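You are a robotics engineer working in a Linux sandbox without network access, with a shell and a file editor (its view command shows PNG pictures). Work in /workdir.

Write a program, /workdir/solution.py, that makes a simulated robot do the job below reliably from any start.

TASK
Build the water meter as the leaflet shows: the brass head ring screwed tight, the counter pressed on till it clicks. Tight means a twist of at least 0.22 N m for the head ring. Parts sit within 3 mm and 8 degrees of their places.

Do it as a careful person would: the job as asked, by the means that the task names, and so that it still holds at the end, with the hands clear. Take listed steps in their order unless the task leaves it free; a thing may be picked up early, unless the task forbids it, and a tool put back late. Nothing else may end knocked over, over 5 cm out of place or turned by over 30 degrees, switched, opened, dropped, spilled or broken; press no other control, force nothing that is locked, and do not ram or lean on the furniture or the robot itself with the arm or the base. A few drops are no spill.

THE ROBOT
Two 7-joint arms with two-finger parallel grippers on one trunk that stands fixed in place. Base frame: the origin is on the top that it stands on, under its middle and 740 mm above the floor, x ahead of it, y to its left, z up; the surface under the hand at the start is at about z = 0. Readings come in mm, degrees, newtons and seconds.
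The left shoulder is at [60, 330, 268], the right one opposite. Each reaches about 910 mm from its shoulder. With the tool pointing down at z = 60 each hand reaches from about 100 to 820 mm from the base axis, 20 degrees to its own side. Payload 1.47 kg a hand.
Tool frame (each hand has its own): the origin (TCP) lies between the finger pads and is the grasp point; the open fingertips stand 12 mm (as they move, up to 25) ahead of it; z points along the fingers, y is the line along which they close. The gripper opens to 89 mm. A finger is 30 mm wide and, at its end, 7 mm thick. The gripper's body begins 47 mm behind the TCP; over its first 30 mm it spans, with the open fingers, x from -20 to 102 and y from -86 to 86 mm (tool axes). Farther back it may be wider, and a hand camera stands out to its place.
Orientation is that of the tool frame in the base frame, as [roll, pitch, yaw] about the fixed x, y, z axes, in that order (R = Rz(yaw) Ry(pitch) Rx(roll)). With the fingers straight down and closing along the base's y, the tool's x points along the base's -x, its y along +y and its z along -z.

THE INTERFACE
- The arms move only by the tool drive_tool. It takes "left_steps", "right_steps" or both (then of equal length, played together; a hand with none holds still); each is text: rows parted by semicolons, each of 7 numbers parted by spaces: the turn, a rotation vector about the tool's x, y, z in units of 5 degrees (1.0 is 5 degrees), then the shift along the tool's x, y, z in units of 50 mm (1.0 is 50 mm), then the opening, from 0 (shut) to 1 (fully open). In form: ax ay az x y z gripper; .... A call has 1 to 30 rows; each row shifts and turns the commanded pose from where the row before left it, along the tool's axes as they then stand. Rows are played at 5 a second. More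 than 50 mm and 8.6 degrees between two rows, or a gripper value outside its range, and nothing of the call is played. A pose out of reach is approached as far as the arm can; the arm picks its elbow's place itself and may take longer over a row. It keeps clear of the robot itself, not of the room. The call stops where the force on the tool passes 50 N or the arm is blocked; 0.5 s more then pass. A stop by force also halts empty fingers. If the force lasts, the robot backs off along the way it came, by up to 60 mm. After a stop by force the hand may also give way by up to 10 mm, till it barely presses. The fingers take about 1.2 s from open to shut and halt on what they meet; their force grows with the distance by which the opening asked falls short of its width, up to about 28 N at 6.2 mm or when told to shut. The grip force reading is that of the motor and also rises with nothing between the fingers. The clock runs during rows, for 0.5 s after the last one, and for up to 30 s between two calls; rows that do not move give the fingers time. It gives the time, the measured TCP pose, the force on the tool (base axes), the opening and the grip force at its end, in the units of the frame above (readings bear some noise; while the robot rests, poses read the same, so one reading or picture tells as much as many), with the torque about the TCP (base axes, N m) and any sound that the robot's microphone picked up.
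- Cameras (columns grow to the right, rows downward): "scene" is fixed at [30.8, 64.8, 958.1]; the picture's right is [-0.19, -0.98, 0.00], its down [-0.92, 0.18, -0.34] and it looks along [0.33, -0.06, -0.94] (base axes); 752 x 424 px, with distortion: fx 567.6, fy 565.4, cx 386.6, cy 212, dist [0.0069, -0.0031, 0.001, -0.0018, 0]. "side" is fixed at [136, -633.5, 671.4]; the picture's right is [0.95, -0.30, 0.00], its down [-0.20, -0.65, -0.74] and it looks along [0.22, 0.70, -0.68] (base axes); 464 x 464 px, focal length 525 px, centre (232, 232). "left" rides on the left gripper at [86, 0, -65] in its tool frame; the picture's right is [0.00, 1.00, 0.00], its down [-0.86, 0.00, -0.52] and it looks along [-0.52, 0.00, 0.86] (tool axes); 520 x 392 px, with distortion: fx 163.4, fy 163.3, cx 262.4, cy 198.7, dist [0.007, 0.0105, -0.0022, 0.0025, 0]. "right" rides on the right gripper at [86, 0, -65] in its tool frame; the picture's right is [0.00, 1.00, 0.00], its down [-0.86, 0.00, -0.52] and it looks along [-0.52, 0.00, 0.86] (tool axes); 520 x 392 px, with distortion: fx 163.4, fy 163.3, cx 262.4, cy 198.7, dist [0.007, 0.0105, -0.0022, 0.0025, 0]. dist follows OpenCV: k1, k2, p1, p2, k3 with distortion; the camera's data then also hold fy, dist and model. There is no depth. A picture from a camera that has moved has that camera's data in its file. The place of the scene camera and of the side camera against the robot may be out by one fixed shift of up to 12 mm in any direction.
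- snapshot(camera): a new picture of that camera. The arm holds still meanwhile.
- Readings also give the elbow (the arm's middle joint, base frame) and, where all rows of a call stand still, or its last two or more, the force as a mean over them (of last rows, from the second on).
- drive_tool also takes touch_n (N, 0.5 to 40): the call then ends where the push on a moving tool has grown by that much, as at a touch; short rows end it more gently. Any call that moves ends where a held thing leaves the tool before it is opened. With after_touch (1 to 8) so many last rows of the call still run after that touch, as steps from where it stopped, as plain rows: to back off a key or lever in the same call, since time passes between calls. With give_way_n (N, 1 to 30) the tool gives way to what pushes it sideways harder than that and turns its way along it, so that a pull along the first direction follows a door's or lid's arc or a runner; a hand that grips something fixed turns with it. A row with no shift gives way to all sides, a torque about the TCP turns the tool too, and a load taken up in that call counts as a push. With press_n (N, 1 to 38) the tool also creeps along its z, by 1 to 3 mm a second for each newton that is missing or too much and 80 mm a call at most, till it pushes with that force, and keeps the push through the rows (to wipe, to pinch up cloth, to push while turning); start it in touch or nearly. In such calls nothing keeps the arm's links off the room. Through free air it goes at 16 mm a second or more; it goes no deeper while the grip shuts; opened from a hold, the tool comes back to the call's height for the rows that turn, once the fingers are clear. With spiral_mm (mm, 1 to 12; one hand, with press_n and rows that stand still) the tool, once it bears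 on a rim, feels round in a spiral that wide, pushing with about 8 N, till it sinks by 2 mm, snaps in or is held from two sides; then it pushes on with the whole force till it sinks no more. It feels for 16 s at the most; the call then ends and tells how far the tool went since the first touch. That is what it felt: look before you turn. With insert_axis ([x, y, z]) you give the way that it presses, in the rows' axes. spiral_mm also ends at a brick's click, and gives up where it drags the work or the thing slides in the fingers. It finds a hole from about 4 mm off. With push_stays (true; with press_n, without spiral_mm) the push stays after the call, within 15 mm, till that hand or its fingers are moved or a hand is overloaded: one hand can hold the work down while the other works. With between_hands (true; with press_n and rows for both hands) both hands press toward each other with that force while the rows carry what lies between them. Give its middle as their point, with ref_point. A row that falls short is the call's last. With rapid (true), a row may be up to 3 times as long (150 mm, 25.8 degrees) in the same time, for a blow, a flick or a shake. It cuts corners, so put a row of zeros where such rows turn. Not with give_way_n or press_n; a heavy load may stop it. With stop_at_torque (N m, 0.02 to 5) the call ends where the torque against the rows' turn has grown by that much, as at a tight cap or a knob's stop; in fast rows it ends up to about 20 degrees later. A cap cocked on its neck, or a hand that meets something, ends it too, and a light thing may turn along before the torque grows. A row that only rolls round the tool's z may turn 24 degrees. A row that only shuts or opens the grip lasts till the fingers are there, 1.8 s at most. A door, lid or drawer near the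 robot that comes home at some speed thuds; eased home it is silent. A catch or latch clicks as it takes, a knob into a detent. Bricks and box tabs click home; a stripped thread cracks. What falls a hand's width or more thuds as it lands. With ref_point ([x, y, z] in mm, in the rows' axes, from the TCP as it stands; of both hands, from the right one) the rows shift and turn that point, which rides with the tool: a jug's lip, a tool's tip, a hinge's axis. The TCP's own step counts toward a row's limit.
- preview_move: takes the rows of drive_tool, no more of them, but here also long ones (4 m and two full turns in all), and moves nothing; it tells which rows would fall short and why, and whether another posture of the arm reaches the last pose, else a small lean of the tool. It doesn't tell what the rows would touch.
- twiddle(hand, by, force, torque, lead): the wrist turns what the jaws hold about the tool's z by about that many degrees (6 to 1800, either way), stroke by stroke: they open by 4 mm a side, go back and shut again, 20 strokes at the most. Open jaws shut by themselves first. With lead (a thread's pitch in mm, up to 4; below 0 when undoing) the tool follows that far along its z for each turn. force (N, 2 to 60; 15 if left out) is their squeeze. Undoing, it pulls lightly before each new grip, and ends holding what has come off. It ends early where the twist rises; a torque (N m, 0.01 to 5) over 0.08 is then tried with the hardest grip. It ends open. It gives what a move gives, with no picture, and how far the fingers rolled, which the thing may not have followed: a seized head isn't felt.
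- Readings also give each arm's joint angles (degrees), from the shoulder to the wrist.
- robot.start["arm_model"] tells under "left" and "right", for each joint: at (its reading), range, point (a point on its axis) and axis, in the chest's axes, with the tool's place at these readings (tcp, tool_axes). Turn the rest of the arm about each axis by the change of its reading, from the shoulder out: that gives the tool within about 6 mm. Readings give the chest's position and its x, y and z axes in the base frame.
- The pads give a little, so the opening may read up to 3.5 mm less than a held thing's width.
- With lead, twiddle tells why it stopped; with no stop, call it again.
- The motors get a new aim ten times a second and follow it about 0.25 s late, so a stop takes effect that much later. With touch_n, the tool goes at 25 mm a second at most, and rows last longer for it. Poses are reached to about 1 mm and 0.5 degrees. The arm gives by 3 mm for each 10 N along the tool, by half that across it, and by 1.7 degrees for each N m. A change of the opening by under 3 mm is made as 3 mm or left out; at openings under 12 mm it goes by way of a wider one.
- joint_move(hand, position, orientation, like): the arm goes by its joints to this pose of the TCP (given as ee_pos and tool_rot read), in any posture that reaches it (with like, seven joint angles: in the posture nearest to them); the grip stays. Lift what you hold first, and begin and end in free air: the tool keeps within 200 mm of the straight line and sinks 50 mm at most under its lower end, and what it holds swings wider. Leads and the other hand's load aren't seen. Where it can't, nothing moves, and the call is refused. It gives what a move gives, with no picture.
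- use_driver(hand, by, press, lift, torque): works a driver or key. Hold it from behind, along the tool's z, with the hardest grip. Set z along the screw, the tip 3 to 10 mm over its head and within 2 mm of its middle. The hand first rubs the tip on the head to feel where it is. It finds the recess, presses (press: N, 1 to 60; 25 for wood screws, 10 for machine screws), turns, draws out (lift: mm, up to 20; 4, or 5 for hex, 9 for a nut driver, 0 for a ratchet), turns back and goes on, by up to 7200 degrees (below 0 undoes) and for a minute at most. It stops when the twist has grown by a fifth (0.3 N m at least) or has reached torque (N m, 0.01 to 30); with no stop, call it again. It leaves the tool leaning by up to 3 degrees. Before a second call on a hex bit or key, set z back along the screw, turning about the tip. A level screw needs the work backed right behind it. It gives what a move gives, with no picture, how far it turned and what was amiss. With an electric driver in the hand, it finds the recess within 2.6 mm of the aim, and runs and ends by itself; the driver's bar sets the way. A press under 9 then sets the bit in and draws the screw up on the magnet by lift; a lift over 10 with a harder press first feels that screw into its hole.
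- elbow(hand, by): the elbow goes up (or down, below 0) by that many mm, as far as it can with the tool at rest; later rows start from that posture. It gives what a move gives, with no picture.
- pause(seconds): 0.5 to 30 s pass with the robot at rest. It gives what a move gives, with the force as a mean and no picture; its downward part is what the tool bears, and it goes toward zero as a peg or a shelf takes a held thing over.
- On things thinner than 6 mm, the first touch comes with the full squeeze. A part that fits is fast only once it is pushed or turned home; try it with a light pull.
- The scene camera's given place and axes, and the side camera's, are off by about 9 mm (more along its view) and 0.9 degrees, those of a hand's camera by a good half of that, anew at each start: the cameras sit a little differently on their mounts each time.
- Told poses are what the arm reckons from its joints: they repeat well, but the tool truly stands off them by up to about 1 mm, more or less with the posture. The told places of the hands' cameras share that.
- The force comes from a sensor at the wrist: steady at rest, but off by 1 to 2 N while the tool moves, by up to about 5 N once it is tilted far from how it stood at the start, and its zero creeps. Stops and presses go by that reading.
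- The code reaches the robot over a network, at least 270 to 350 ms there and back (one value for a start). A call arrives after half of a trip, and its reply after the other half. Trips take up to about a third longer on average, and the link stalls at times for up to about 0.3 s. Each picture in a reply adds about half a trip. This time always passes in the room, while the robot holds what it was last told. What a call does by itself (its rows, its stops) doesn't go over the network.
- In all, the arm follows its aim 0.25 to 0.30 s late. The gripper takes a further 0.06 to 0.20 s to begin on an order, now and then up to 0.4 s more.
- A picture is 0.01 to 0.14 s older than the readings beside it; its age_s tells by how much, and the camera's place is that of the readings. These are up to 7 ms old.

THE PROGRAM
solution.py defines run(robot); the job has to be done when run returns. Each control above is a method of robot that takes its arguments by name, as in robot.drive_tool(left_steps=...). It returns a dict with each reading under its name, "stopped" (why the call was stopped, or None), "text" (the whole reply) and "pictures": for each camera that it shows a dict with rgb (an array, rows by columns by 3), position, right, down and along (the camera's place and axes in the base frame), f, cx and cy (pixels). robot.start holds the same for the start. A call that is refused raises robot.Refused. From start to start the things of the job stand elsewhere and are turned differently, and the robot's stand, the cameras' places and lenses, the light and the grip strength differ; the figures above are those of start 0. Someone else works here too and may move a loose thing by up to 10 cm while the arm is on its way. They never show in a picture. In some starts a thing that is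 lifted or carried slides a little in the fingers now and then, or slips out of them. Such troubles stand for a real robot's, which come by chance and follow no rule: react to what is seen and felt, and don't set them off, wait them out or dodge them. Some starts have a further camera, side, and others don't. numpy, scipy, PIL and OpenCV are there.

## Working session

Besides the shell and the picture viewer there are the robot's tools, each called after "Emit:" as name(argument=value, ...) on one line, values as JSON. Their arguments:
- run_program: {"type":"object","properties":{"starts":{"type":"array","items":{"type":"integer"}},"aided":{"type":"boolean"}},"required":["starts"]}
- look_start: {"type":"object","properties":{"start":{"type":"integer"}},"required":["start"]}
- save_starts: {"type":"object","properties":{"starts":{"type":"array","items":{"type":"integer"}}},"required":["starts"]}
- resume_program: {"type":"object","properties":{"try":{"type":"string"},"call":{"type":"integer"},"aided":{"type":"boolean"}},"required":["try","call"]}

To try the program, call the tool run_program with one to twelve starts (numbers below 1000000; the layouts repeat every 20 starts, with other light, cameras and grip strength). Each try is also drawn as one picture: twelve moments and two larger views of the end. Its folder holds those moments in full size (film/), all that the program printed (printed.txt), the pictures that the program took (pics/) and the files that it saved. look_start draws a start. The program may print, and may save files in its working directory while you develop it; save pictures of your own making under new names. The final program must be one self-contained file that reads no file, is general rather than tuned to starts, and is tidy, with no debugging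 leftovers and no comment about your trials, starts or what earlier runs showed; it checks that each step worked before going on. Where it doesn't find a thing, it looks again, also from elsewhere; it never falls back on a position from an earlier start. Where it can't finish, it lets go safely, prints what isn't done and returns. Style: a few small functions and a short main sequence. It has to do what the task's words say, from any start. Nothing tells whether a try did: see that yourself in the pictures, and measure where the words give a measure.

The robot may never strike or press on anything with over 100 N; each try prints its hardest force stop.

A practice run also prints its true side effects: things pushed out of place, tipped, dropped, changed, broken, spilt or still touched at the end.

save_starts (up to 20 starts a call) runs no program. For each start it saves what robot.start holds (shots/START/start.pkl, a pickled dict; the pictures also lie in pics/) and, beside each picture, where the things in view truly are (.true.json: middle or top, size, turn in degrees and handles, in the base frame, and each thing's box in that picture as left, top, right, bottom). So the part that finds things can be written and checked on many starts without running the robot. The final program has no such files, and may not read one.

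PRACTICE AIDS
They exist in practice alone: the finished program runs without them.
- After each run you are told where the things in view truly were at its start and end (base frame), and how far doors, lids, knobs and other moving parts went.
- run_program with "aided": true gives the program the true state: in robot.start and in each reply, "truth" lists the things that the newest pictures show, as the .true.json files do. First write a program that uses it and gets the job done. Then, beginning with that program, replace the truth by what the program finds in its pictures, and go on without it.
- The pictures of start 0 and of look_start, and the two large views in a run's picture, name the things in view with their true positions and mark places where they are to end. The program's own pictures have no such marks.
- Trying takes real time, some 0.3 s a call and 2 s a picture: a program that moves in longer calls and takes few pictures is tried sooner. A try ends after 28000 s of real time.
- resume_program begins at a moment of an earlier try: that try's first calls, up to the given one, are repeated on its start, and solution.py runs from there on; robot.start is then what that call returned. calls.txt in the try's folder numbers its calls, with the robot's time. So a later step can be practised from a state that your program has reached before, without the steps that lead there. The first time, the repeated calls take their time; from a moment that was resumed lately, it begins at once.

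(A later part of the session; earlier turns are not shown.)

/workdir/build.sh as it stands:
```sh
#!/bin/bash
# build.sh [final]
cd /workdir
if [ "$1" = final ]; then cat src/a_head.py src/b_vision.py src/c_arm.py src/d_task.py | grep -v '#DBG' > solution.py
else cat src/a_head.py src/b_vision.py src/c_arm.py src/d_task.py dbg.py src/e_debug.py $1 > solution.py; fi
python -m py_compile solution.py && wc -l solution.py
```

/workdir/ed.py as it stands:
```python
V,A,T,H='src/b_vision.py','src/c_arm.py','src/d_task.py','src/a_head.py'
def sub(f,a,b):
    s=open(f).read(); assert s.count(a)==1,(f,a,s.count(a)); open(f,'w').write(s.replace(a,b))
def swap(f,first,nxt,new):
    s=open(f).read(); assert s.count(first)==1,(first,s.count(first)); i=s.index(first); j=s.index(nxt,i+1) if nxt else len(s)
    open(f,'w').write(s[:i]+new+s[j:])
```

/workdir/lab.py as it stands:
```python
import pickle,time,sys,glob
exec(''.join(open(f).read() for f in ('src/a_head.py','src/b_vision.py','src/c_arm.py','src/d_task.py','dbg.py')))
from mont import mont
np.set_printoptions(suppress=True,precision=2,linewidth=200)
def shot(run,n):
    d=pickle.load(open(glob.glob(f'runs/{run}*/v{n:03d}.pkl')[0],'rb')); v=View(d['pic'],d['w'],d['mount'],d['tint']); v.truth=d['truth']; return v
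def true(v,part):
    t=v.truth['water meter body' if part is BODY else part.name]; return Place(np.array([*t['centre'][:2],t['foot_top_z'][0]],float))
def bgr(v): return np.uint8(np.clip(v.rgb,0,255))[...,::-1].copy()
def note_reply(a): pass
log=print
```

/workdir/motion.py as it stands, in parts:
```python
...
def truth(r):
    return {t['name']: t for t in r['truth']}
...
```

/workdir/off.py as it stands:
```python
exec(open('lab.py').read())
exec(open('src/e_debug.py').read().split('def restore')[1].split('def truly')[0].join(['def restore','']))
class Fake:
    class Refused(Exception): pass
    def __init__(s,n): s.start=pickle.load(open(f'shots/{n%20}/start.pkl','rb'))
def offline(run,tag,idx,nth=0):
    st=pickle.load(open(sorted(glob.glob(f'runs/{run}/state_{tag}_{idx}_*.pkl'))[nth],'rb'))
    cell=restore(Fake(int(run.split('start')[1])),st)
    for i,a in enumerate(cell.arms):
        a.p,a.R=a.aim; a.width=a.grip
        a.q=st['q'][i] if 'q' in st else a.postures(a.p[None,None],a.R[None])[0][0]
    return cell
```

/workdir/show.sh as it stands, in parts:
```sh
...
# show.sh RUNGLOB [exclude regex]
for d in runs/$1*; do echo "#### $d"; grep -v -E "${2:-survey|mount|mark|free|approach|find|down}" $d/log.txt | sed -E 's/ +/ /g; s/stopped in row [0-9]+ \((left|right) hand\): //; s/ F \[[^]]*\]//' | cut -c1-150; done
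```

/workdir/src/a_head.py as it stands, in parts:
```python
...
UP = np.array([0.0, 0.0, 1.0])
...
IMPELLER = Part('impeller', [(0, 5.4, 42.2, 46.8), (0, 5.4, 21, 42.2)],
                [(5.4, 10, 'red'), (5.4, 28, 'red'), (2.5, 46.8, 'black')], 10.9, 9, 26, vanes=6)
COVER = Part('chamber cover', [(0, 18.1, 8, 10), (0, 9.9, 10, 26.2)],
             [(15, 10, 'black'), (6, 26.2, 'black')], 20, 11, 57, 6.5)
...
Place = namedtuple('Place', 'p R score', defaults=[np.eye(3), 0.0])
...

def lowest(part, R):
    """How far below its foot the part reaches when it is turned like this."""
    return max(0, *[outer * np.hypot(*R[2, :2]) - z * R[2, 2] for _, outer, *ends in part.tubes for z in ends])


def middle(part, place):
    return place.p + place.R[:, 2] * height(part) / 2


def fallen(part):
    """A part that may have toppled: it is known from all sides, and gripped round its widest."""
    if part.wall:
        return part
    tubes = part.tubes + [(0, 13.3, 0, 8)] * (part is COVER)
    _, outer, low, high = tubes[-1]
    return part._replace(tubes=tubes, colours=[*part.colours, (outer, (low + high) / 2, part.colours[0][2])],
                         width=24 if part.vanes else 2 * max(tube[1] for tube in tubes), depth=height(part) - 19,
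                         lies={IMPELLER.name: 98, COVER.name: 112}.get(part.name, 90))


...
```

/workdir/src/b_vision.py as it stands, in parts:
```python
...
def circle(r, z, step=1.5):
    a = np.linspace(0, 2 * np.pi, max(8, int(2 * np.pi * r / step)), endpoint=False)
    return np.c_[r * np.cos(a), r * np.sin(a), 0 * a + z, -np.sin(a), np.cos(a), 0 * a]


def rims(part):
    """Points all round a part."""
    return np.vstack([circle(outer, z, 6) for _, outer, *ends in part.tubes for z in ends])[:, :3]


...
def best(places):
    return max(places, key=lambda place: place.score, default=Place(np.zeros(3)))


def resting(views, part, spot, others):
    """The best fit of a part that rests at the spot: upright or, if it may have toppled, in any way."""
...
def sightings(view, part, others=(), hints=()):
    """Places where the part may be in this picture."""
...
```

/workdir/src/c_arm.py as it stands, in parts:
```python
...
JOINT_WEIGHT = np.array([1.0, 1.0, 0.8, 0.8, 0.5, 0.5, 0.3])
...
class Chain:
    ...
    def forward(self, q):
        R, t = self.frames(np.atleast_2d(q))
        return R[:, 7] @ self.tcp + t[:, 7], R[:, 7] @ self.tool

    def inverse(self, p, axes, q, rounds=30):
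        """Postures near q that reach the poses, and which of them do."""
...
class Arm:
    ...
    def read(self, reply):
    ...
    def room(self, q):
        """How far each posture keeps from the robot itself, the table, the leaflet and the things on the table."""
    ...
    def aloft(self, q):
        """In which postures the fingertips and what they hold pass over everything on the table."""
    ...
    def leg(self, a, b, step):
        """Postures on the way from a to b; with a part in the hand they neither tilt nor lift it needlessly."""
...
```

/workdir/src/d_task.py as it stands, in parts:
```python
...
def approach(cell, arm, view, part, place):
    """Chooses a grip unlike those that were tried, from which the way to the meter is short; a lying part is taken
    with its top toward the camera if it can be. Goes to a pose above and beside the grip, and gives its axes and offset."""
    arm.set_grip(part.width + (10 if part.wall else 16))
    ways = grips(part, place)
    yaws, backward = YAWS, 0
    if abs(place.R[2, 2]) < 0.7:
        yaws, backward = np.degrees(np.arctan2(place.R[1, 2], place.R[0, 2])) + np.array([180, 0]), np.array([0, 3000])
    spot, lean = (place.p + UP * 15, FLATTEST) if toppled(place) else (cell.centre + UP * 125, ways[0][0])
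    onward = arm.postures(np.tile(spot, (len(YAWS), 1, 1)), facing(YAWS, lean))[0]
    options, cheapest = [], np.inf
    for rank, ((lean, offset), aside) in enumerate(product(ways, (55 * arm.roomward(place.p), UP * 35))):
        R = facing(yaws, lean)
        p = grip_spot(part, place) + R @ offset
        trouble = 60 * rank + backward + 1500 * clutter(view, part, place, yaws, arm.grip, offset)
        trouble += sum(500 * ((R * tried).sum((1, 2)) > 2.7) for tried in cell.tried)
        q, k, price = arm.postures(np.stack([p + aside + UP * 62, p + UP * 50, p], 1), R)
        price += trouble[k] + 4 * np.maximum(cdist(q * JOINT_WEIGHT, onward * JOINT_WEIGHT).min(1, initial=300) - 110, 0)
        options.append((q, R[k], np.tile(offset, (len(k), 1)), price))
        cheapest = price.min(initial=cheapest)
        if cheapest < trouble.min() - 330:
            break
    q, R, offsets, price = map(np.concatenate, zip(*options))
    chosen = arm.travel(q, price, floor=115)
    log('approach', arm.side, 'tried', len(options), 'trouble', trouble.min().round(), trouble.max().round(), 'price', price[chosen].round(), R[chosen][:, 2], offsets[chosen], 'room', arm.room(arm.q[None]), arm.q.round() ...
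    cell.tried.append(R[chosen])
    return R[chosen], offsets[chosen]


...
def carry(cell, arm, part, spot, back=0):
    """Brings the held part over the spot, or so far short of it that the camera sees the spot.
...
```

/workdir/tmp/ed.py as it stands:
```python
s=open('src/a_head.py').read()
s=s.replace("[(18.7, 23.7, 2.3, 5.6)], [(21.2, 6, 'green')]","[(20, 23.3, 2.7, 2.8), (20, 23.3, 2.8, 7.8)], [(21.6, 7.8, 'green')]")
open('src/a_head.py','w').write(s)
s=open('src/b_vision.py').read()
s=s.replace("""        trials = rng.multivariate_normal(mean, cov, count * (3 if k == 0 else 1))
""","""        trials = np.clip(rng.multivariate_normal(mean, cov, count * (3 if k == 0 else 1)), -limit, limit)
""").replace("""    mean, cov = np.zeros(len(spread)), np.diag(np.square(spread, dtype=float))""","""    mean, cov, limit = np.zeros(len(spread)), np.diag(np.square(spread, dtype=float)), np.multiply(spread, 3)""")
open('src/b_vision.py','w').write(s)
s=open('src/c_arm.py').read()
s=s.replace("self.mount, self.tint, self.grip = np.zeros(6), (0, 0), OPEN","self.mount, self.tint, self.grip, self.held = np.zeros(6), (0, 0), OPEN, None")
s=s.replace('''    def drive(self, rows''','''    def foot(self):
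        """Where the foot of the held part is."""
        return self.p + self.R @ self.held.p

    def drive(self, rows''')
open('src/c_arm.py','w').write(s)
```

```bash
cd /workdir && for s in 2 9 16; do echo "### $s"; grep -E "SCENE|STUCK|rests|open |left the tool|toppled" runs/071_start$s/log.txt | sed -E 's/ +/ /g; s/ F \[[^]]*\]//' | cut -c1-130; done
```

```text
### 2
SCENE strainer basket lying 90
 open 0.013469358735931275 -0.014857512381228455
v008 rests strainer q 1.23 p [271.4 193.6 24.8] t 90 err [ 0.7 -0.8 1.8] tt 90 4 [0.02 1. 0. ]
SCENE strainer basket inverted 0
== mark toppled strainer basket 209.4
 open 0.0 -0.039298382172257805
v015 rests strainer q 1.68 p [271.1 209.4 40. ] t 180 err [ 0.2 -0.6 1.4] tt 180 4 [ 0.01 -0. -1. ]
SCENE strainer basket turned [-0.34 -0.94 -0.05]
 open 0.026820534260425636 -0.0013316007579330248
v022 rests strainer q 1.36 p [277.8 223.7 24.8] t 90 err [0. 0.1 1.7] tt 90 4 [-0.35 -0.94 -0. ]
SCENE strainer basket turned [-0.02 -0.05 1. ]
 open 0.020290006134246055 0.0
v029 rests strainer q 1.56 p [271.8 207.7 5.6] t 1 err [ 0.7 -0.5 0.2] tt 0 4 [-0.01 -0.01 1. ]
SCENE measuring chamber lying -70
 open -0.014807173927649984 0.024264641959455407
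v037 rests measuring q 1.80 p [311. 94.9 21.7] t 91 err [ 0.9 -0.9 1.4] tt 90 4 [ 0.33 -0.95 -0.01]
SCENE measuring chamber inverted 0
== mark toppled measuring chamber 538.4
 open 0.0 -0.012311225051851829
v044 rests measuring q 1.79 p [319.9 71.5 47.8] t 179 err [ 0.1 -0.6 1. ] tt 180 4 [ 0.01 -0.01 -1. ]
SCENE measuring chamber turned [ 0.94 -0.34 -0.05]
 open 0.01165383900878436 -0.002516876885572631
v051 rests measuring q 1.58 p [300.9 78.2 21.7] t 91 err [-0.5 0.1 0.4] tt 90 4 [ 0.94 -0.34 -0.01]
SCENE measuring chamber turned [-0.02 0.06 1. ]
 open 0.05849017059899158 0.0
v058 rests measuring q 1.49 p [320. 73.6 5.3] t 0 err [-0.1 -0.2 0.2] tt 0 4 [-0. 0.01 1. ]
SCENE impeller lying -20
v065 rests impeller q 1.17 p [ 70.4 106.2 13.7] t 91 err [-0.7 0. 1.4] tt 90 3 [ 0.94 -0.35 -0.01]
== mark toppled impeller 824.0
v069 rests impeller q 1.08 p [ 69.9 104.8 12.4] t 89 err [-0.8 -0.4 1. ] tt 90 4 [ 0.95 -0.31 0.02]
STUCK a place is out of reach
SCENE chamber cover lying 110
v078 rests chamber c q 1.25 p [400.4 125.6 25.8] t 117 err [ 0.4 -0.5 0.8] tt 118 4 [-0.31 0.83 -0.46]
== mark toppled chamber cover 1028.1
v082 rests chamber c q 1.22 p [401.5 125.6 25.8] t 116 err [ 0.1 -0.9 1. ] tt 118 4 [-0.42 0.8 -0.44]
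SCENE chamber cover turned [ 0.09 -0.48 0.87]
v088 rests chamber c q 2.20 p [396.6 141.3 4.6] t 1 err [ 0.5 -0.8 -0.3] tt 0 3 [-0.01 -0.01 1. ]
SCENE head ring lying -110
v096 rests head ring q 1.85 p [ 382.5 -342.4 33.5] t 91 err [-1.4 0.5 0.2] tt 90 4 [-0.34 -0.94 -0.01]
SCENE head ring inverted 0
== mark toppled head ring 1290.3
v103 rests head ring q 1.54 p [ 376.1 -358.6 39.1] t 180 err [-0.8 0.4 0. ] tt 180 4 [ 0.01 -0. -1. ]
SCENE head ring turned [ 0.17 0.98 -0.05]
v110 rests head ring q 1.83 p [ 371.8 -375.4 32.8] t 91 err [-0.1 -0.6 0.5] tt 90 4 [ 0.18 0.98 -0.02]
SCENE head ring turned [0.01 0.08 1. ]
v117 rests head ring q 2.33 p [ 374.7 -357.8 5.1] t 1 err [-0.5 0.2 0.2] tt 0 4 [-0.01 -0. 1. ]
SCENE counter lying 80
v125 rests counter q 1.24 p [ 338.6 -255.2 27. ] t 90 err [-0.3 -0.2 0.1] tt 90 4 [0.18 0.98 0. ]
SCENE counter inverted 0
== mark toppled counter 1628.1
v132 rests counter q 1.86 p [ 340.1 -243.2 29.1] t 180 err [-0.9 -0.1 -0.1] tt 180 4 [ 0. 0. -1.]
SCENE counter turned [ 0.34 -0.94 -0.05]
v139 rests counter q 1.18 p [ 339.1 -229.6 27.1] t 90 err [-0.6 -0. 0.1] tt 90 4 [ 0.35 -0.94 0. ]
SCENE counter turned [ 0. -0.23 0.97]
v146 rests counter q 1.93 p [ 342.9 -240.1 5.4] t 1 err [-1. 0.9 0.6] tt 0 4 [ 0.01 -0. 1. ]
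### 9
SCENE strainer basket lying 30
 open 0.024137453642427722 -0.0027293274079235566
v008 rests strainer q 1.28 p [ 67.5 100.1 19.4] t 92 err [-0.9 -0. 0.7] tt 90 4 [ 0.88 0.47 -0.04]
 * 211.6 left [103.7 110.7 104.9] w 3.0 'stopped in row 3 (left hand): the held thing left the tool
SCENE strainer basket inverted 0
== mark toppled strainer basket 227.5
 open 0.023890014039198215 -0.018977676372872954
v016 rests strainer q 1.28 p [154. 91. 24.3] t 90 err [0.7 0.4 1.4] tt 90 4 [-0.98 0.21 0. ]
SCENE strainer basket turned [-0.27 -0.47 0.84]
 open 0.04941124495051974 0.0
v023 rests strainer q 1.83 p [141.4 102.4 5.4] t 1 err [0.3 0.5 0.1] tt 0 4 [-0.01 0.01 1. ]
SCENE measuring chamber lying 70
 open -3.5156979728414776e-07 0.026711265446437635
v031 rests measuring q 1.56 p [213.6 50.7 21. ] t 89 err [0.1 1.2 0.3] tt 90 4 [0.36 0.93 0.01]
 * 613.7 left [226.4 84.8 97. ] w 0.0 'stopped in row 2 (left hand): the held thing left the tool
SCENE measuring chamber inverted 0
== mark toppled measuring chamber 627.8
 open 0.014304837364827443 -0.019659958188708884
v038 rests measuring q 1.55 p [184.9 -20.7 20.9] t 89 err [0.2 0.9 0.2] tt 90 4 [-0.37 -0.93 0.02]
SCENE measuring chamber turned [-0.5 0.18 0.85]
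 open 0.05028664293806763 0.0
v045 rests measuring q 1.59 p [189.4 -44.6 4.2] t 0 err [ 0.3 0.4 -0.9] tt 0 4 [-0. -0. 1.]
SCENE impeller lying 50
v053 rests impeller q 0.69 p [155. 23.1 15.9] t 93 err [-0.3 0.3 -1.4] tt 90 4 [ 0.72 0.7 -0.05]
v057 rests impeller q 0.66 p [156. 18.9 19.4] t 98 err [-2.5 -1.3 0.2] tt 90 4 [ 0.58 0.81 -0.13]
v061 rests impeller q 0.93 p [154.5 20.1 9.1] t 85 err [-1.4 -2. -4.9] tt 90 4 [0.69 0.72 0.08]
== mark toppled impeller 974.9
v065 rests impeller q 0.73 p [155. 22.5 15.4] t 92 err [-1.2 0.7 -1.4] tt 90 4 [ 0.68 0.73 -0.04]
### 16
SCENE strainer basket lying -30
 open 0.02347664743703976 -0.010595280677758945
v008 rests strainer q 1.20 p [106. 180.6 20. ] t 91 err [-0.6 0.2 1.8] tt 90 4 [ 0.86 -0.51 -0.02]
SCENE strainer basket inverted 0
== mark toppled strainer basket 229.6
 open -0.030191337521731164 0.0
v015 rests strainer q 1.47 p [132.6 167.2 33.2] t 179 err [-0.4 -0.5 -0.5] tt 180 4 [-0. 0.02 -1. ]
SCENE strainer basket turned [-0.75 0.63 -0.21]
 open -0.02358679669392966 0.011898556153170453
v022 rests strainer q 1.17 p [148.4 157.3 19.6] t 90 err [-0.7 0.6 1.7] tt 90 4 [-0.78 0.62 0. ]
SCENE strainer basket turned [ 0.22 -0.04 0.97]
 open 0.0475993160190553 0.0
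v029 rests strainer q 1.21 p [137.9 168. 0.3] t 5 err [ 1.6 0.4 -0.2] tt 0 4 [-0.08 -0.04 1. ]
SCENE measuring chamber lying 100
 open 0.025917796885452087 -0.01243770323124419
v037 rests measuring q 1.60 p [362.8 221.7 20.5] t 89 err [-0.5 -0.6 -0.1] tt 90 4 [-0.16 0.99 0.02]
SCENE measuring chamber inverted 0
== mark toppled measuring chamber 646.2
 open -0.02581408069243437 0.0
v044 rests measuring q 1.82 p [357.4 250.7 46.4] t 179 err [ 0.7 -0.4 -0.5] tt 180 4 [ 0.01 -0. -1. ]
SCENE measuring chamber turned [ 0.18 -0.98 -0.06]
 open -0.006282371583576062 0.025758843842965826
v051 rests measuring q 1.60 p [353.4 271.9 21.1] t 91 err [ 0.2 -0.7 0.7] tt 91 4 [ 0.18 -0.98 -0.02]
SCENE measuring chamber turned [ 0.07 -0.41 0.91]
 open 0.04927655825677308 0.0
v058 rests measuring q 1.64 p [355.6 261.4 5.2] t 1 err [0.7 0.2 0.1] tt 0 4 [ 0.01 -0.01 1. ]
SCENE impeller lying -80
v066 rests impeller q 0.65 p [219. 263.5 18.3] t 102 err [ 1.3 7.5 -2.6] tt 90 4 [ 0.27 -0.94 -0.21]
v070 rests impeller q 0.59 p [222.1 258.2 16.9] t 95 err [ 1.3 1.1 -1. ] tt 90 4 [ 0.14 -0.99 -0.08]
v079 rests impeller q 0.57 p [223.5 258.4 17.2] t 95 err [ 2.6 1.3 -0.9] tt 90 4 [ 0.13 -0.99 -0.09]
STUCK the impeller is not to be found
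SCENE chamber cover lying -170
v091 rests chamber c q 0.99 p [380.8 151.4 26. ] t 115 err [ 0.9 -0. 1.5] tt 118 4 [-0.91 -0.03 -0.42]
== mark toppled chamber cover 1271.6
v095 rests chamber c q 0.99 p [381.1 151.8 26. ] t 117 err [1.3 0.5 1.1] tt 118 4 [-0.89 -0.02 -0.45]
SCENE chamber cover turned [0.18 0.15 0.97]
v102 rests chamber c q 1.66 p [369.7 138.9 4.1] t 1 err [-0.2 -0.3 -0.8] tt 0 4 [ 0. -0.01 1. ]
SCENE head ring lying 90
v110 rests head ring q 1.54 p [ 290.8 -238. 33.7] t 91 err [-0.3 -0.9 0.3] tt 90 4 [-0. 1. -0.03]
SCENE head ring inverted 0
== mark toppled head ring 1578.0
v117 rests head ring q 1.49 p [ 290.8 -221.9 39.3] t 179 err [-0.2 0.3 0.2] tt 180 4 [ 0. 0.01 -1. ]
SCENE head ring turned [ 0.18 -0.98 -0.04]
v124 rests head ring q 1.61 p [ 288.2 -204.7 33.6] t 91 err [0. 0.5 0.2] tt 90 4 [ 0.16 -0.99 -0.02]
SCENE head ring turned [-0.04 -0.07 1. ]
v131 rests head ring q 1.93 p [ 290.6 -221.5 4.8] t 0 err [-0.4 -0.5 -0.1] tt 0 4 [0. 0. 1.]
SCENE counter lying -110
v139 rests counter q 1.20 p [ 351.9 -374.5 26.7] t 90 err [-0.2 -1. -0.3] tt 90 4 [-0.34 -0.94 -0. ]
SCENE counter inverted 0
== mark toppled counter 1948.6
v146 rests counter q 1.85 p [ 347.4 -385.7 29.2] t 179 err [-0.5 -0.8 -0. ] tt 180 4 [ 0.01 -0. -1. ]
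SCENE counter turned [ 0.17 0.98 -0.05]
v153 rests counter q 1.31 p [ 343.1 -396.1 27. ] t 90 err [ 0.7 -0.2 -0.1] tt 90 4 [ 0.21 0.98 -0.01]
SCENE counter turned [0.01 0.06 1. ]
v160 rests counter q 2.01 p [ 344.3 -385.6 5.2] t 1 err [ 0.4 -0.6 0.4] tt 0 4 [ 0.01 -0. 1. ]
```

```bash
cd /workdir && python - <<'E'
import cv2,glob,numpy as np
rows=[]
for g in ('runs/071_start16/o066_rests*','runs/071_start9/o053_rests*','runs/071_start2/o069_rests*'):
    rows.append(np.hstack([cv2.resize(cv2.imread(x)[45:225,45:225],(300,300),interpolation=cv2.INTER_CUBIC) for x in sorted(glob.glob(g))]))
cv2.imwrite('tmp/a.png',np.vstack(rows))
E
```

```text
(no output)
```

View /workdir/tmp/a.png

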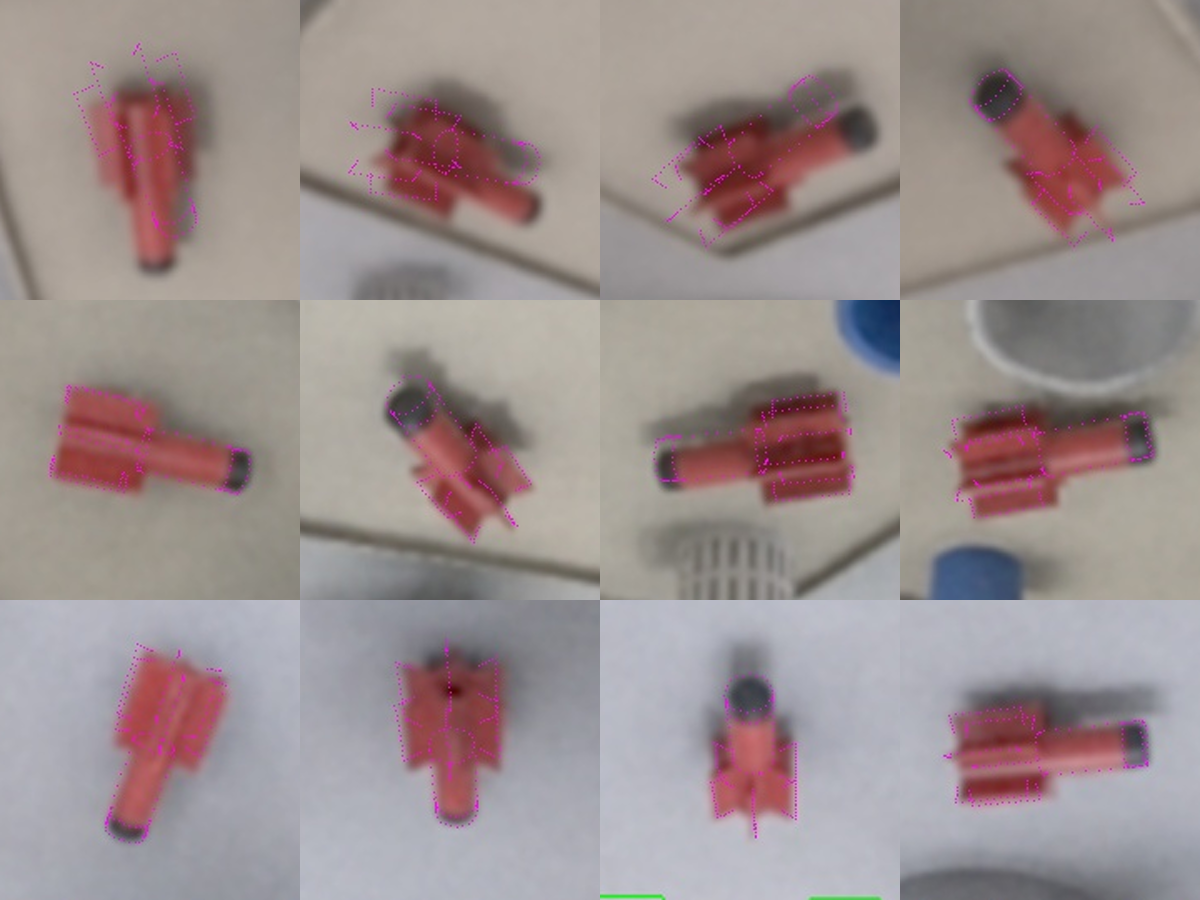

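```bash
cd /workdir && cat > e1.py <<'E'
from ed import *
swap(H,'def lowest(','def middle(','''def brims(part):
    """Radius and height of the circles that bound a part."""
    return [(outer, z) for _, outer, *ends in part.tubes + [(0, 11, 0, 18)] * bool(part.vanes) for z in ends]


def lowest(part, R):
    """How far below its foot the part reaches when it is turned like this."""
    return max(0, *[r * np.hypot(*R[2, :2]) - z * R[2, 2] for r, z in brims(part)])


''')
sub(H,"lies={IMPELLER.name: 98, COVER.name: 112}.get(part.name, 90))","lies=116 if part is COVER else 90)")
sub(V,"np.vstack([circle(outer, z, 6) for _, outer, *ends in part.tubes for z in ends])[:, :3]","np.vstack([circle(r, z, 6) for r, z in brims(part)])[:, :3]")
sub(T,"cdist(arm.q[None] * JOINT_WEIGHT, onward * JOINT_WEIGHT).min().round())  #DBG","cdist(arm.q[None] * JOINT_WEIGHT, onward * JOINT_WEIGHT).min(initial=999).round())  #DBG")
E
python e1.py && cat > uk.py <<'E'
exec(open('lab.py').read())
for run,ns in (('071_start16',(66,70,79)),('071_start9',(53,57,61,65)),('071_start2',(69,))):
    for n in ns:
        vs=[shot(run,k) for k in range(n-3,n+1)]; t=vs[-1].truth['impeller']; part=fallen(IMPELLER)
        one=best(sightings(vs[0],part,[],[np.array(t['centre'])*[1,1,0]+[8,-8,0]]))
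        pl=resting(vs,part,middle(part,one)*[1,1,0],[])
        print(run,n,round(one.score,2),(middle(part,one)-t['centre']).round(1),'|',round(pl.score,2),(middle(part,pl)-t['centre']).round(1),pl.R[:,2])
E
python uk.py
```

```text
071_start16 66 1.1 [ 1.2 12.2  6.4] | 0.95 [0.3 0.7 0.8] [ 0.09 -1.    0.01]
071_start16 70 0.86 [-2.9  6.8 -5.7] | 0.9 [0.4 0.8 0.3] [ 0.08 -1.    0.03]
071_start16 79 0.88 [-0.6  0.8 -3.1] | 0.9 [0.3 0.8 0.6] [ 0.1  -1.    0.02]
071_start9 53 1.22 [ 0.2  0.5 -1.8] | 1.0 [-0.5  0.7 -0.1] [0.7  0.71 0.01]
071_start9 57 1.12 [-1.6  0.2 -5.6] | 1.02 [-0.6 -0.   0.7] [0.67 0.74 0.02]
071_start9 61 1.34 [-0.6 -1.9 -6.9] | 1.11 [-0.7 -0.   0.1] [0.69 0.73 0.02]
071_start9 65 1.04 [ 0.9  0.6 -2.5] | 0.99 [-0.4 -0.2 -0.4] [0.66 0.75 0.02]
071_start2 69 1.22 [ 3.8 -1.5  5. ] | 1.08 [-0.6  0.1  1.3] [ 0.94 -0.34  0.01]
```

```bash
cd /workdir && ./build.sh
```

```text
1231 solution.py
```

Emit:
run_program(starts=[9,11,18,25], aided=true)

```text
start 9: the program ran to its end; ended at 982 s after 522 calls; force stops 0; side effects: none; picture: runs/072_start9/film.png
truly, at the start (base frame, mm): water meter body middle [262.0, -160.0, 22.0], turned -179.0 degrees; strainer basket middle [81.0, 108.0, 17.0], turned 79.0 degrees; measuring chamber middle [220.0, 69.0, 26.0], turned 15.0 degrees; impeller middle [173.0, 37.0, 29.0], turned 81.0 degrees; chamber cover middle [284.0, 15.0, 18.0], turned -132.0 degrees; sealing ring middle [56.0, -421.0, 4.0], turned 45.0 degrees; head ring middle [297.0, -463.0, 22.0], turned 103.0 degrees; counter middle [246.0, -379.0, 17.0], turned -112.0 degrees; water meter leaflet middle [515.0, -164.0, 133.0], turned -89.0 degrees; meter insert tray middle [210.0, 39.0, 6.0], turned -90.0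 degrees
truly, at the end (base frame, mm): water meter body middle [263.0, -160.0, 22.0], turned -179.0 degrees; strainer basket middle [263.0, -159.0, 36.0], turned 50.0 degrees; measuring chamber middle [263.0, -160.0, 42.0], turned 80.0 degrees; impeller middle [263.0, -160.0, 50.0], turned 24.0 degrees; chamber cover middle [263.0, -159.0, 70.0], turned -159.0 degrees; sealing ring middle [262.0, -160.0, 48.0], turned 159.0 degrees; head ring middle [263.0, -160.0, 54.0], turned -161.0 degrees; counter middle [263.0, -159.0, 83.0], turned -72.0 degrees; meter head tray middle [237.0, -449.0, 6.0], turned -95.0 degrees; water meter leaflet middle [515.0, -164.0, 133.0], turned -89.0 degrees
Setback: the strainer basket slipped out.
Setback: the measuring chamber slipped out.
The meter is built.

start 11: the program ran to its end; ended at 1186 s after 635 calls; force stops 0; side effects: none; picture: runs/072_start11/film.png
truly, at the start (base frame, mm): water meter body middle [290.0, 9.0, 22.0], turned -165.0 degrees; strainer basket middle [250.0, 194.0, 22.0], turned 69.0 degrees; measuring chamber middle [345.0, 324.0, 26.0], turned -100.0 degrees; impeller middle [204.0, 234.0, 29.0], turned -10.0 degrees; chamber cover middle [329.0, 180.0, 18.0], turned -94.0 degrees; sealing ring middle [240.0, -321.0, 9.0], turned -76.0 degrees; head ring middle [385.0, -365.0, 22.0], turned 18.0 degrees; counter middle [363.0, -234.0, 17.0], turned -63.0 degrees; water meter leaflet middle [579.0, 24.0, 133.0], turned -90.0 degrees; meter insert tray middle [293.0, 238.0, 6.0], turned -94.0 degrees; meter head tray middle [302.0, -296.0, 6.0], turned -78.0 degrees
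truly, at the end (base frame, mm): water meter body middle [290.0, 9.0, 22.0], turned -165.0 degrees; strainer basket middle [289.0, 9.0, 36.0], turned 49.0 degrees; measuring chamber middle [289.0, 9.0, 42.0], turned -44.0 degrees; impeller middle [289.0, 9.0, 50.0], turned -52.0 degrees; chamber cover middle [290.0, 9.0, 70.0], turned -136.0 degrees; sealing ring middle [289.0, 9.0, 48.0], turned -117.0 degrees; head ring middle [290.0, 9.0, 54.0], turned -46.0 degrees; counter middle [290.0, 9.0, 83.0], turned -98.0 degrees; meter head tray middle [302.0, -296.0, 6.0], turned -78.0 degrees; meter insert tray middle [293.0, 238.0, 6.0], turned -94.0 degrees
Setback: the measuring chamber has moved.
Setback: the arm finds no way.
Setback: the arm finds no way.
Setback: the arm finds no way.
Setback: the impeller has moved.
The meter is built.

start 18: the program ran to its end; ended at 720 s after 384 calls; force stops 0; side effects: none; picture: runs/072_start18/film.png
truly, at the start (base frame, mm): water meter body middle [193.0, -70.0, 22.0], turned 115.0 degrees; strainer basket middle [94.0, 116.0, 17.0], turned -28.0 degrees; measuring chamber middle [314.0, 240.0, 26.0], turned 178.0 degrees; impeller middle [222.0, 172.0, 29.0], turned 20.0 degrees; chamber cover middle [385.0, 39.0, 13.0], turned -164.0 degrees; sealing ring middle [211.0, -286.0, 9.0], turned -82.0 degrees; head ring middle [302.0, -278.0, 22.0], turned -82.0 degrees; counter middle [301.0, -353.0, 17.0], turned -107.0 degrees; water meter leaflet middle [540.0, -15.0, 133.0], turned -88.0 degrees; meter insert tray middle [294.0, 197.0, 6.0], turned -95.0 degrees; meter head tray middle [266.0, -334.0, 6.0], turned -82.0 degrees
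truly, at the end (base frame, mm): water meter body middle [193.0, -70.0, 22.0], turned 115.0 degrees; strainer basket middle [193.0, -71.0, 36.0], turned 114.0 degrees; measuring chamber middle [193.0, -71.0, 42.0], turned 168.0 degrees; impeller middle [193.0, -72.0, 50.0], turned -23.0 degrees; chamber cover middle [192.0, -71.0, 70.0], turned 145.0 degrees; sealing ring middle [193.0, -71.0, 48.0], turned -116.0 degrees; head ring middle [193.0, -70.0, 54.0], turned -160.0 degrees; counter middle [192.0, -71.0, 83.0], turned -118.0 degrees; meter head tray middle [266.0, -334.0, 6.0], turned -82.0 degrees; meter insert tray middle [294.0, 197.0, 6.0], turned -95.0 degrees
The meter is built.

start 25: the program ran to its end; ended at 971 s after 528 calls; force stops 0; side effects: none; picture: runs/072_start25/film.png
truly, at the start (base frame, mm): water meter body middle [267.0, -72.0, 22.0], turned -34.0 degrees; strainer basket middle [129.0, 239.0, 17.0], turned -65.0 degrees; measuring chamber middle [281.0, 209.0, 26.0], turned -171.0 degrees; impeller middle [227.0, 238.0, 29.0], turned -73.0 degrees; chamber cover middle [312.0, 134.0, 18.0], turned 110.0 degrees; sealing ring middle [161.0, -328.0, 9.0], turned -107.0 degrees; head ring middle [242.0, -224.0, 22.0], turned 109.0 degrees; counter middle [279.0, -381.0, 17.0], turned 77.0 degrees; water meter leaflet middle [553.0, -119.0, 133.0], turned -94.0 degrees; meter insert tray middle [286.0, 162.0, 6.0], turned -89.0 degrees; meter head tray middle [241.0, -313.0, 6.0], turned -93.0 degrees
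truly, at the end (base frame, mm): water meter body middle [267.0, -72.0, 22.0], turned -34.0 degrees; strainer basket middle [267.0, -72.0, 37.0], turned 135.0 degrees; measuring chamber middle [267.0, -72.0, 43.0], turned 179.0 degrees; impeller middle [227.0, 238.0, 29.0], turned -63.0 degrees; chamber cover middle [312.0, 134.0, 18.0], turned 110.0 degrees; sealing ring middle [161.0, -328.0, 9.0], turned -107.0 degrees; head ring middle [242.0, -224.0, 22.0], turned 109.0 degrees; counter middle [279.0, -381.0, 17.0], turned 77.0 degrees; meter head tray middle [241.0, -313.0, 6.0], turned -93.0 degrees; meter insert tray middle [286.0, 162.0, 6.0], turned -89.0 degrees
Setback: the arm finds no way.
Setback: the arm finds no way.
Setback: the arm finds no way.
Setback: the arm finds no way.
Setback: the arm finds no way.
Setback: the arm finds no way.
Setback: the arm finds no way.
Not done: impeller, chamber cover, sealing ring, head ring, counter
```

```bash
cd /workdir && grep -v -E "survey|mount" runs/072_start25/log.txt | sed -E 's/ +/ /g; s/ F \[[^]]*\]//' | cut -c1-200 | awk '/mark build impeller/{f=1} f' | head -70; echo; echo; grep -v -E "survey|mount" runs/072_start11/log.txt | sed -E 's/ +/ /g; s/ F \[[^]]*\]//' | cut -c1-200 | awk '/mark build measuring/{f=1} f' | head -90
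```

```text
== mark build impeller 317.9
v018 find impeller q 1.53 p [226. 238.7 3. ] t 0 err [-1. 0.7 -2.6] tt 0
approach left tried 1 trouble 1114.0 1662.0 price 664.0 [ 0. -0. -1.] [ -0. -0. -24.89] room [128.69] [ 97. -12. -56. 142. 166. -46. -29.] 95.0
v020 level impeller q 1.60 p [227.4 237.1 5.4] t 0 err [ 0.4 -0.9 -0.2] tt 0 [1.52 1.77] 1.06
down [0.1 0.5 0.4]
v021 level impeller q 1.66 p [227.4 237. 4.9] t 0 err [ 0.4 -1. -0.7] tt 0 [1.53 1.78 1.81] 1.05
== mark grip impeller 367.0
no route 0
no route 1
no route 2
no route 3
no route 4
no route 5
STUCK the arm finds no way
 * 392.7 left [227.4 238. 68.3] w 10.8 "stopped in row 20 (left hand): touch
 * 395.1 left [227.5 237.8 68.3] w 10.8 "stopped in row 2 (left hand): touch
 true release ([227.0, 238.0, 29.0], [5.0, 52.0], 0) tcp [227.5 237.9 68.3] w 10.8 26.9
== mark build impeller 401.3
v022 seated impeller q 0.02 p [269.5 -72.9 21.5] t 0 err [ 42.5 -310.9 15.9] tt 0
v023 find impeller q 1.64 p [225.9 239.2 3. ] t 0 err [-1.1 1.2 -2.6] tt 0
no route 0
approach left tried 1 trouble 1049.0 1859.0 price 611.0 [-0. 0. -1.] [ -0. -0. -24.89] room [137.39] [ 119. -29. -68. 145. 145. -52. -163.] 93.0
v025 level impeller q 1.69 p [225.8 239.6 2.4] t 0 err [-1.2 1.6 -3.2] tt 0 [1.52 1.84] 1.06
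down [-0. -0.3 -0.1]
v026 level impeller q 1.67 p [226.5 238.9 3.6] t 0 err [-0.5 0.9 -2. ] tt 0 [1.49 1.81 1.71] 1.04
== mark grip impeller 440.6
no route 0
no route 1
no route 2
no route 3
no route 4
no route 5
STUCK the arm finds no way
 * 466.9 left [226.2 239.5 64.7] w 10.8 "stopped in row 22 (left hand): touch
 * 469.4 left [226.4 239.4 64.6] w 10.8 "stopped in row 2 (left hand): touch
 true release ([228.0, 238.0, 29.0], [5.0, 52.0], 0) tcp [226.4 239.4 64.6] w 10.8 26.6
== mark build impeller 475.5
v027 seated impeller q 0.02 p [267.4 -74.5 23.9] t 0 err [ 39.4 -312.5 18.3] tt 0
v028 find impeller q 1.59 p [226.2 241.2 3.9] t 3 err [-1.4 2. -1.7] tt 0
v031 rests impeller q 1.21 p [227.3 238.5 5.6] t 1 err [-0.6 0.2 -0. ] tt 0 4 [ 0. -0.01 1. ]
approach left tried 1 trouble 964.0 1709.0 price 514.0 [ 0. 0. -1.] [ -0. -0. -24.89] room [132.29] [ 93. -11. -53. 141. 168. -46. 128.] 96.0
v033 level impeller q 1.66 p [227.5 238.5 4.7] t 0 err [-0.5 0.5 -0.9] tt 0 [1.48 1.83] 1.04
down [-0. -0.1 -0.3]
v034 level impeller q 1.62 p [227.6 238.5 4.6] t 0 err [-0.4 0.5 -1. ] tt 0 [1.48 1.83 1.56] 1.02
== mark grip impeller 589.6
no route 0
no route 1
no route 2
no route 3
no route 4
no route 5
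STUCK the arm finds no way
 * 621.3 left [227.3 237.4 66.9] w 10.8 "stopped in row 20 (left hand): touch
 * 623.8 left [227.3 237.3 66.9] w 10.8 "stopped in row 2 (left hand): touch
 true release ([227.0, 237.0, 29.0], [5.0, 52.0], 0) tcp [227.3 237.4 66.9] w 10.8 26.6
== mark build impeller 629.7
v035 seated impeller q 0.01 p [264.5 -68.9 22.6] t 0 err [ 37.5 -305.9 17. ] tt 0
v036 find impeller q 1.67 p [228.8 231.7 0.6] t 3 err [ 1.5 -4.1 -5.1] tt 0
v039 rests impeller q 1.19 p [227.1 237.1 5.3] t 0 err [ 0.1 -0. -0.3] tt 0 4 [-0. -0. 1.]
approach left tried 1 trouble 635.0 1503.0 price 199.0 [-0. -0. -1.] [ -0. -0. -24.89] room [129.85] [122. -32. -69. 144. 143. -54. -40.] 93.0
v041 level impeller q 1.63 p [227. 236.5 5.8] t 0 err [-0. -0.5 0.2] tt 0 [1.59 1.7 ] 1.06
down [0.2 0.5 0.1]
v042 level impeller q 1.67 p [226.7 236.3 5. ] t 0 err [-0.3 -0.7 -0.6] tt 0 [1.59 1.72 1.77] 1.05
== mark grip impeller 700.2
no route 0
no route 1
no route 2
no route 3
no route 4
no route 5


== mark build measuring chamber 130.1
v007 find measuring q 1.09 p [344. 325.3 3. ] t 0 err [-1. 1.3 -2.1] tt 0
approach left tried 1 trouble 251.0 900.0 price -199.0 [-0. 0. -1.] [ -0. -0. -24.63] room [94.24] [ 51. -39. -42. 162. -31. 53. 26.] 49.0
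v009 level measuring q 1.77 p [344.8 324.5 4.9] t 0 err [-0.2 0.5 -0.2] tt 0 [1.74 1.64] 1.0
down [ 0.3 -0. 0.4]
v010 level measuring q 1.25 p [344.8 324.5 4.9] t 0 err [44.8 29.5 -0.2] tt 0 [1.74 1.63 0.22] 1.0
STUCK the measuring chamber has moved
== mark build measuring chamber 158.0
v011 seated measuring q 0.08 p [293. 7.5 25. ] t 0 err [ -7. -287.5 19.9] tt 0
v012 find measuring q 0.47 p [305. 295.3 3. ] t 0 err [ 5. 0.3 -2.1] tt 0
v013 find measuring q 1.02 p [299.1 296.1 3. ] t 0 err [-0.9 1.1 -2.1] tt 0
approach left tried 1 trouble 157.0 896.0 price -293.0 [ 0. -0. -1.] [ -0. -0. -24.63] room [94.58] [ 50. -41. -33. 166. -26. 54. -149.] 50.0
v015 level measuring q 1.95 p [299.9 295.6 5.9] t 0 err [-0.1 0.6 0.8] tt 0 [1.86 1.95] 1.01
down [ 0.2 -0.6 -0.7]
v016 level measuring q 1.90 p [299.9 295.6 6. ] t 0 err [-0.1 0.6 0.9] tt 0 [1.87 1.95 1.79] 1.02
== mark grip measuring chamber 247.2
v017 same measuring q 1.49 p [309.2 44.5 71.2] t 0 err [0.2 0.5 1.1] tt 0
v017 slid measuring q 1.65 p [309.3 44.3 71.3] t 0 err [0.2 0.2 1.2] tt 0
v017 meter body q 2.08 p [290.9 9.7 0. ] t 0 err [0.9 0.7 0. ] tt 0
== mark lower measuring chamber 270.6
 miss 36.3
 * 275.5 left [290.8 9.6 80.6] w 30.4 "stopped in row 20 (left hand): touch
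 miss 0.7
 miss 0.7
 true release ([291.0, 9.0, 42.0], [22.0, 63.0], 0) tcp [290.8 9.5 80.6] w 30.4 28.2
v018 seated measuring q 0.76 p [293.6 9.8 17.7] t 0 err [ 2.6 0.8 -4.4] tt 0
== mark fasten measuring chamber 282.5
== mark build impeller 282.5
v019 find impeller q 0.93 p [203.5 233.7 3. ] t 0 err [-0.5 -0.3 -2.6] tt 0
approach left tried 1 trouble 443.0 1311.0 price -7.0 [-0. -0. -1.] [ -0. -0. -24.89] room [123.17] [ 89. -13. -46. 145. 167. -45. -57.] 96.0
v021 level impeller q 1.46 p [204.5 234.3 6.2] t 0 err [0.5 0.3 0.6] tt 0 [1.3 1.54] 1.01
down [-0.1 -0.4 0.2]
v022 level impeller q 1.54 p [204.3 234.2 5.8] t 0 err [0.3 0.2 0.2] tt 0 [1.31 1.55 1.73] 1.0
== mark grip impeller 309.2
no route 0
no route 1
no route 2
no route 3
no route 4
no route 5
STUCK the arm finds no way
 * 336.1 left [204.5 234.3 69.1] w 10.9 "stopped in row 21 (left hand): touch
 * 338.7 left [204.3 234.6 69.1] w 10.9 "stopped in row 2 (left hand): touch
 true release ([204.0, 234.0, 29.0], [5.0, 52.0], 0) tcp [204.4 234.6 69.1] w 10.9 27.8
== mark build impeller 345.1
v023 seated impeller q 0.01 p [293.2 8.1 29.8] t 0 err [ 89.2 -225.9 24.2] tt 0
v024 find impeller q 1.39 p [204.5 233.6 3. ] t 0 err [ 0.5 -0.4 -2.6] tt 0
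approach left tried 1 trouble 670.0 1435.0 price 220.0 [ 0. 0. -1.] [ -0. -0. -24.89] room [124.33] [ 87. -12. -45. 144. 168. -45. 122.] 93.0
v026 level impeller q 1.62 p [203.9 235. 5.3] t 0 err [-0.1 1. -0.3] tt 0 [1.38 1.86] 1.06
down [-0.3 0. -0.4]
v027 level impeller q 1.62 p [204. 234.4 5.7] t 0 err [-0. 0.4 0.1] tt 0 [1.4 1.89 1.8 ] 1.04
== mark grip impeller 380.8
no route 0
no route 1
no route 2
no route 3
no route 4
no route 5
STUCK the arm finds no way
 * 407.2 left [204.3 234.4 67. ] w 10.9 "stopped in row 21 (left hand): touch
 * 409.8 left [204.1 234.5 67. ] w 10.9 "stopped in row 2 (left hand): touch
 true release ([204.0, 234.0, 29.0], [5.0, 52.0], 0) tcp [204. 234.6 67. ] w 10.9 28.1
== mark build impeller 416.2
v028 seated impeller q 0.01 p [291.3 6.8 28.5] t 0 err [ 87.3 -227.2 22.9] tt 0
v029 find impeller q 1.18 p [203.4 235.1 6.9] t 2 err [0.2 1. 1.3] tt 0
v032 rests impeller q 1.11 p [204.2 235. 5.5] t 0 err [ 0.2 0.9 -0.1] tt 0 4 [ 0. -0. 1.]
approach left tried 1 trouble 714.0 1497.0 price 264.0 [ 0. -0. -1.] [ -0. -0. -24.89] room [100.05] [128. -47. -66. 150. 132. -63. 27.] 99.0
v034 level impeller q 1.54 p [204.6 234.4 4.6] t 0 err [ 0.6 0.4 -1. ] tt 0 [1.15 1.92] 1.01
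down [ 0.6 0.6 -0.5]
v035 level impeller q 1.55 p [204.5 234.4 5.3] t 0 err [ 0.5 0.4 -0.3] tt 0 [1.15 1.9 1.71] 1.01
== mark grip impeller 548.2
no route 0
no route 1
no route 2
no route 3
no route 4
no route 5
STUCK the arm finds no way
 * 574.5 left [205.2 235.6 66.6] w 10.9 "stopped in row 21 (left hand): touch
 * 577.0 left [205.2 235.3 66.6] w 10.9 "stopped in row 2 (left hand): touch
 true release ([205.0, 236.0, 29.0], [5.0, 52.0], 1) tcp [205.3 235.4 66.6] w 10.9 28.1
== mark build impeller 583.5
v036 seated impeller q 0.02 p [293.9 6.8 21.6] t 0 err [ 88.9 -229.2 16. ] tt 0
v037 find impeller q 1.30 p [204.7 243.3 0.9] t 5 err [-0.4 5.3 -4.7] tt 0
v040 rests impeller q 1.18 p [204.6 236.3 5.5] t 0 err [-0.4 0.1 -0.1] tt 0 4 [-0. -0.01 1. ]
approach left tried 1 trouble 517.0 1512.0 price 67.0 [-0. 0. -1.] [ -0. -0. -24.89] room [57.87] [ 117. 58. -113. 152. -125. -72. 74.] 38.0
v042 level impeller q 1.13 p [204.2 236.6 4.9] t 0 err [-0.8 0.6 -0.7] tt 0 [0.69 1.63] 1.13
STUCK the impeller has moved
== mark build impeller 648.2
v043 seated impeller q 0.01 p [287.9 6.7 21.5] t 0 err [ 82.9 -229.3 15.9] tt 0
```

```bash
cd /workdir && cat > ul.py <<'E'
exec(open('off.py').read())
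cell=offline('072_start25','grip',2); arm=cell.arms[0]; part=IMPELLER
print(arm.chain.low,arm.chain.high)
arm.width=10.8; pl=cell.places[part.name]
arm.held=Place((pl.p-arm.p)@arm.R, np.diag([-1.,1,-1]))
# lift
p=arm.p+UP*70; q,ok=arm.chain.inverse(p[None],arm.R[None],arm.q[None]); arm.q=q[0]; arm.p=p; print(arm.q.round(),ok)
def travel(goals,price,floor,tilt):
    d=np.linalg.norm((goals-arm.q)*JOINT_WEIGHT,axis=1); o=np.argsort(d)
    print(len(goals),floor,tilt)
    for i in o[[0,1,2,5,10,20,40,80,150,300]]:
        L=arm.leg(arm.q,goals[i],3); p,R=arm.chain.forward(L)
        print(goals[i].round(),d[i].round(),price[i].round(),'jump',np.abs(np.diff(L,axis=0)).max().round(),'room',arm.room(L).min().round(),'aloft',arm.aloft(L).all(),'z',p[:,2].min().round(),p[:,2].max().round(),'tilt',np.degrees(np.arccos(-R[:,2,2])).max().round())
arm.travel=travel
carry(cell,arm,part,cell.centre+UP*part.seat,back=40)
E
python ul.py
```

```text
[-175. -116. -175.   -3. -175.  -95. -175.] [175. 118. 175. 181. 175. 178. 175.]
[ 86. -26. -42. 152. 157. -51. -19.] [ True]
471 134.47946514176914 30.0
[ 85.  -3. -26. 135.  -2.  48. -39.] 98.0 -450.0 jump 139.0 room 0.0 aloft True z 139.0 142.0 tilt 6.0
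[ 82.  -2. -23. 134.  -1.  48. -50.] 99.0 -450.0 jump 126.0 room -4.0 aloft True z 139.0 142.0 tilt 6.0
[ 89.  -4. -24. 136.  -2.  47.  27.] 99.0 -450.0 jump 125.0 room 28.0 aloft True z 139.0 146.0 tilt 8.0
[ 51.  30.  25.  94. 166. -59. -90.] 100.0 -450.0 jump 176.0 room 101.0 aloft True z 139.0 142.0 tilt 0.0
[ 51.  31.  25.  92. 165. -60. -80.] 101.0 -450.0 jump 172.0 room 101.0 aloft True z 139.0 142.0 tilt 0.0
[  45.   27.   30.   99.  165.  -58. -120.] 103.0 -450.0 jump 176.0 room 100.0 aloft True z 139.0 142.0 tilt 0.0
[ 52.  37.  25.  83. 164. -64. -41.] 105.0 -450.0 jump 176.0 room 101.0 aloft True z 139.0 142.0 tilt 0.0
[ 40.  29.  25.  95. 166. -59. 120.] 109.0 -450.0 jump 176.0 room 73.0 aloft True z 139.0 142.0 tilt 0.0
[ 37.  28.  30.  99. 164. -58. 143.] 113.0 -450.0 jump 174.0 room 75.0 aloft True z 139.0 142.0 tilt 0.0
[  79.   41.  -30.   77. -159.  -67.  -12.] 183.0 -450.0 jump 146.0 room -75.0 aloft True z 139.0 142.0 tilt 67.0
```

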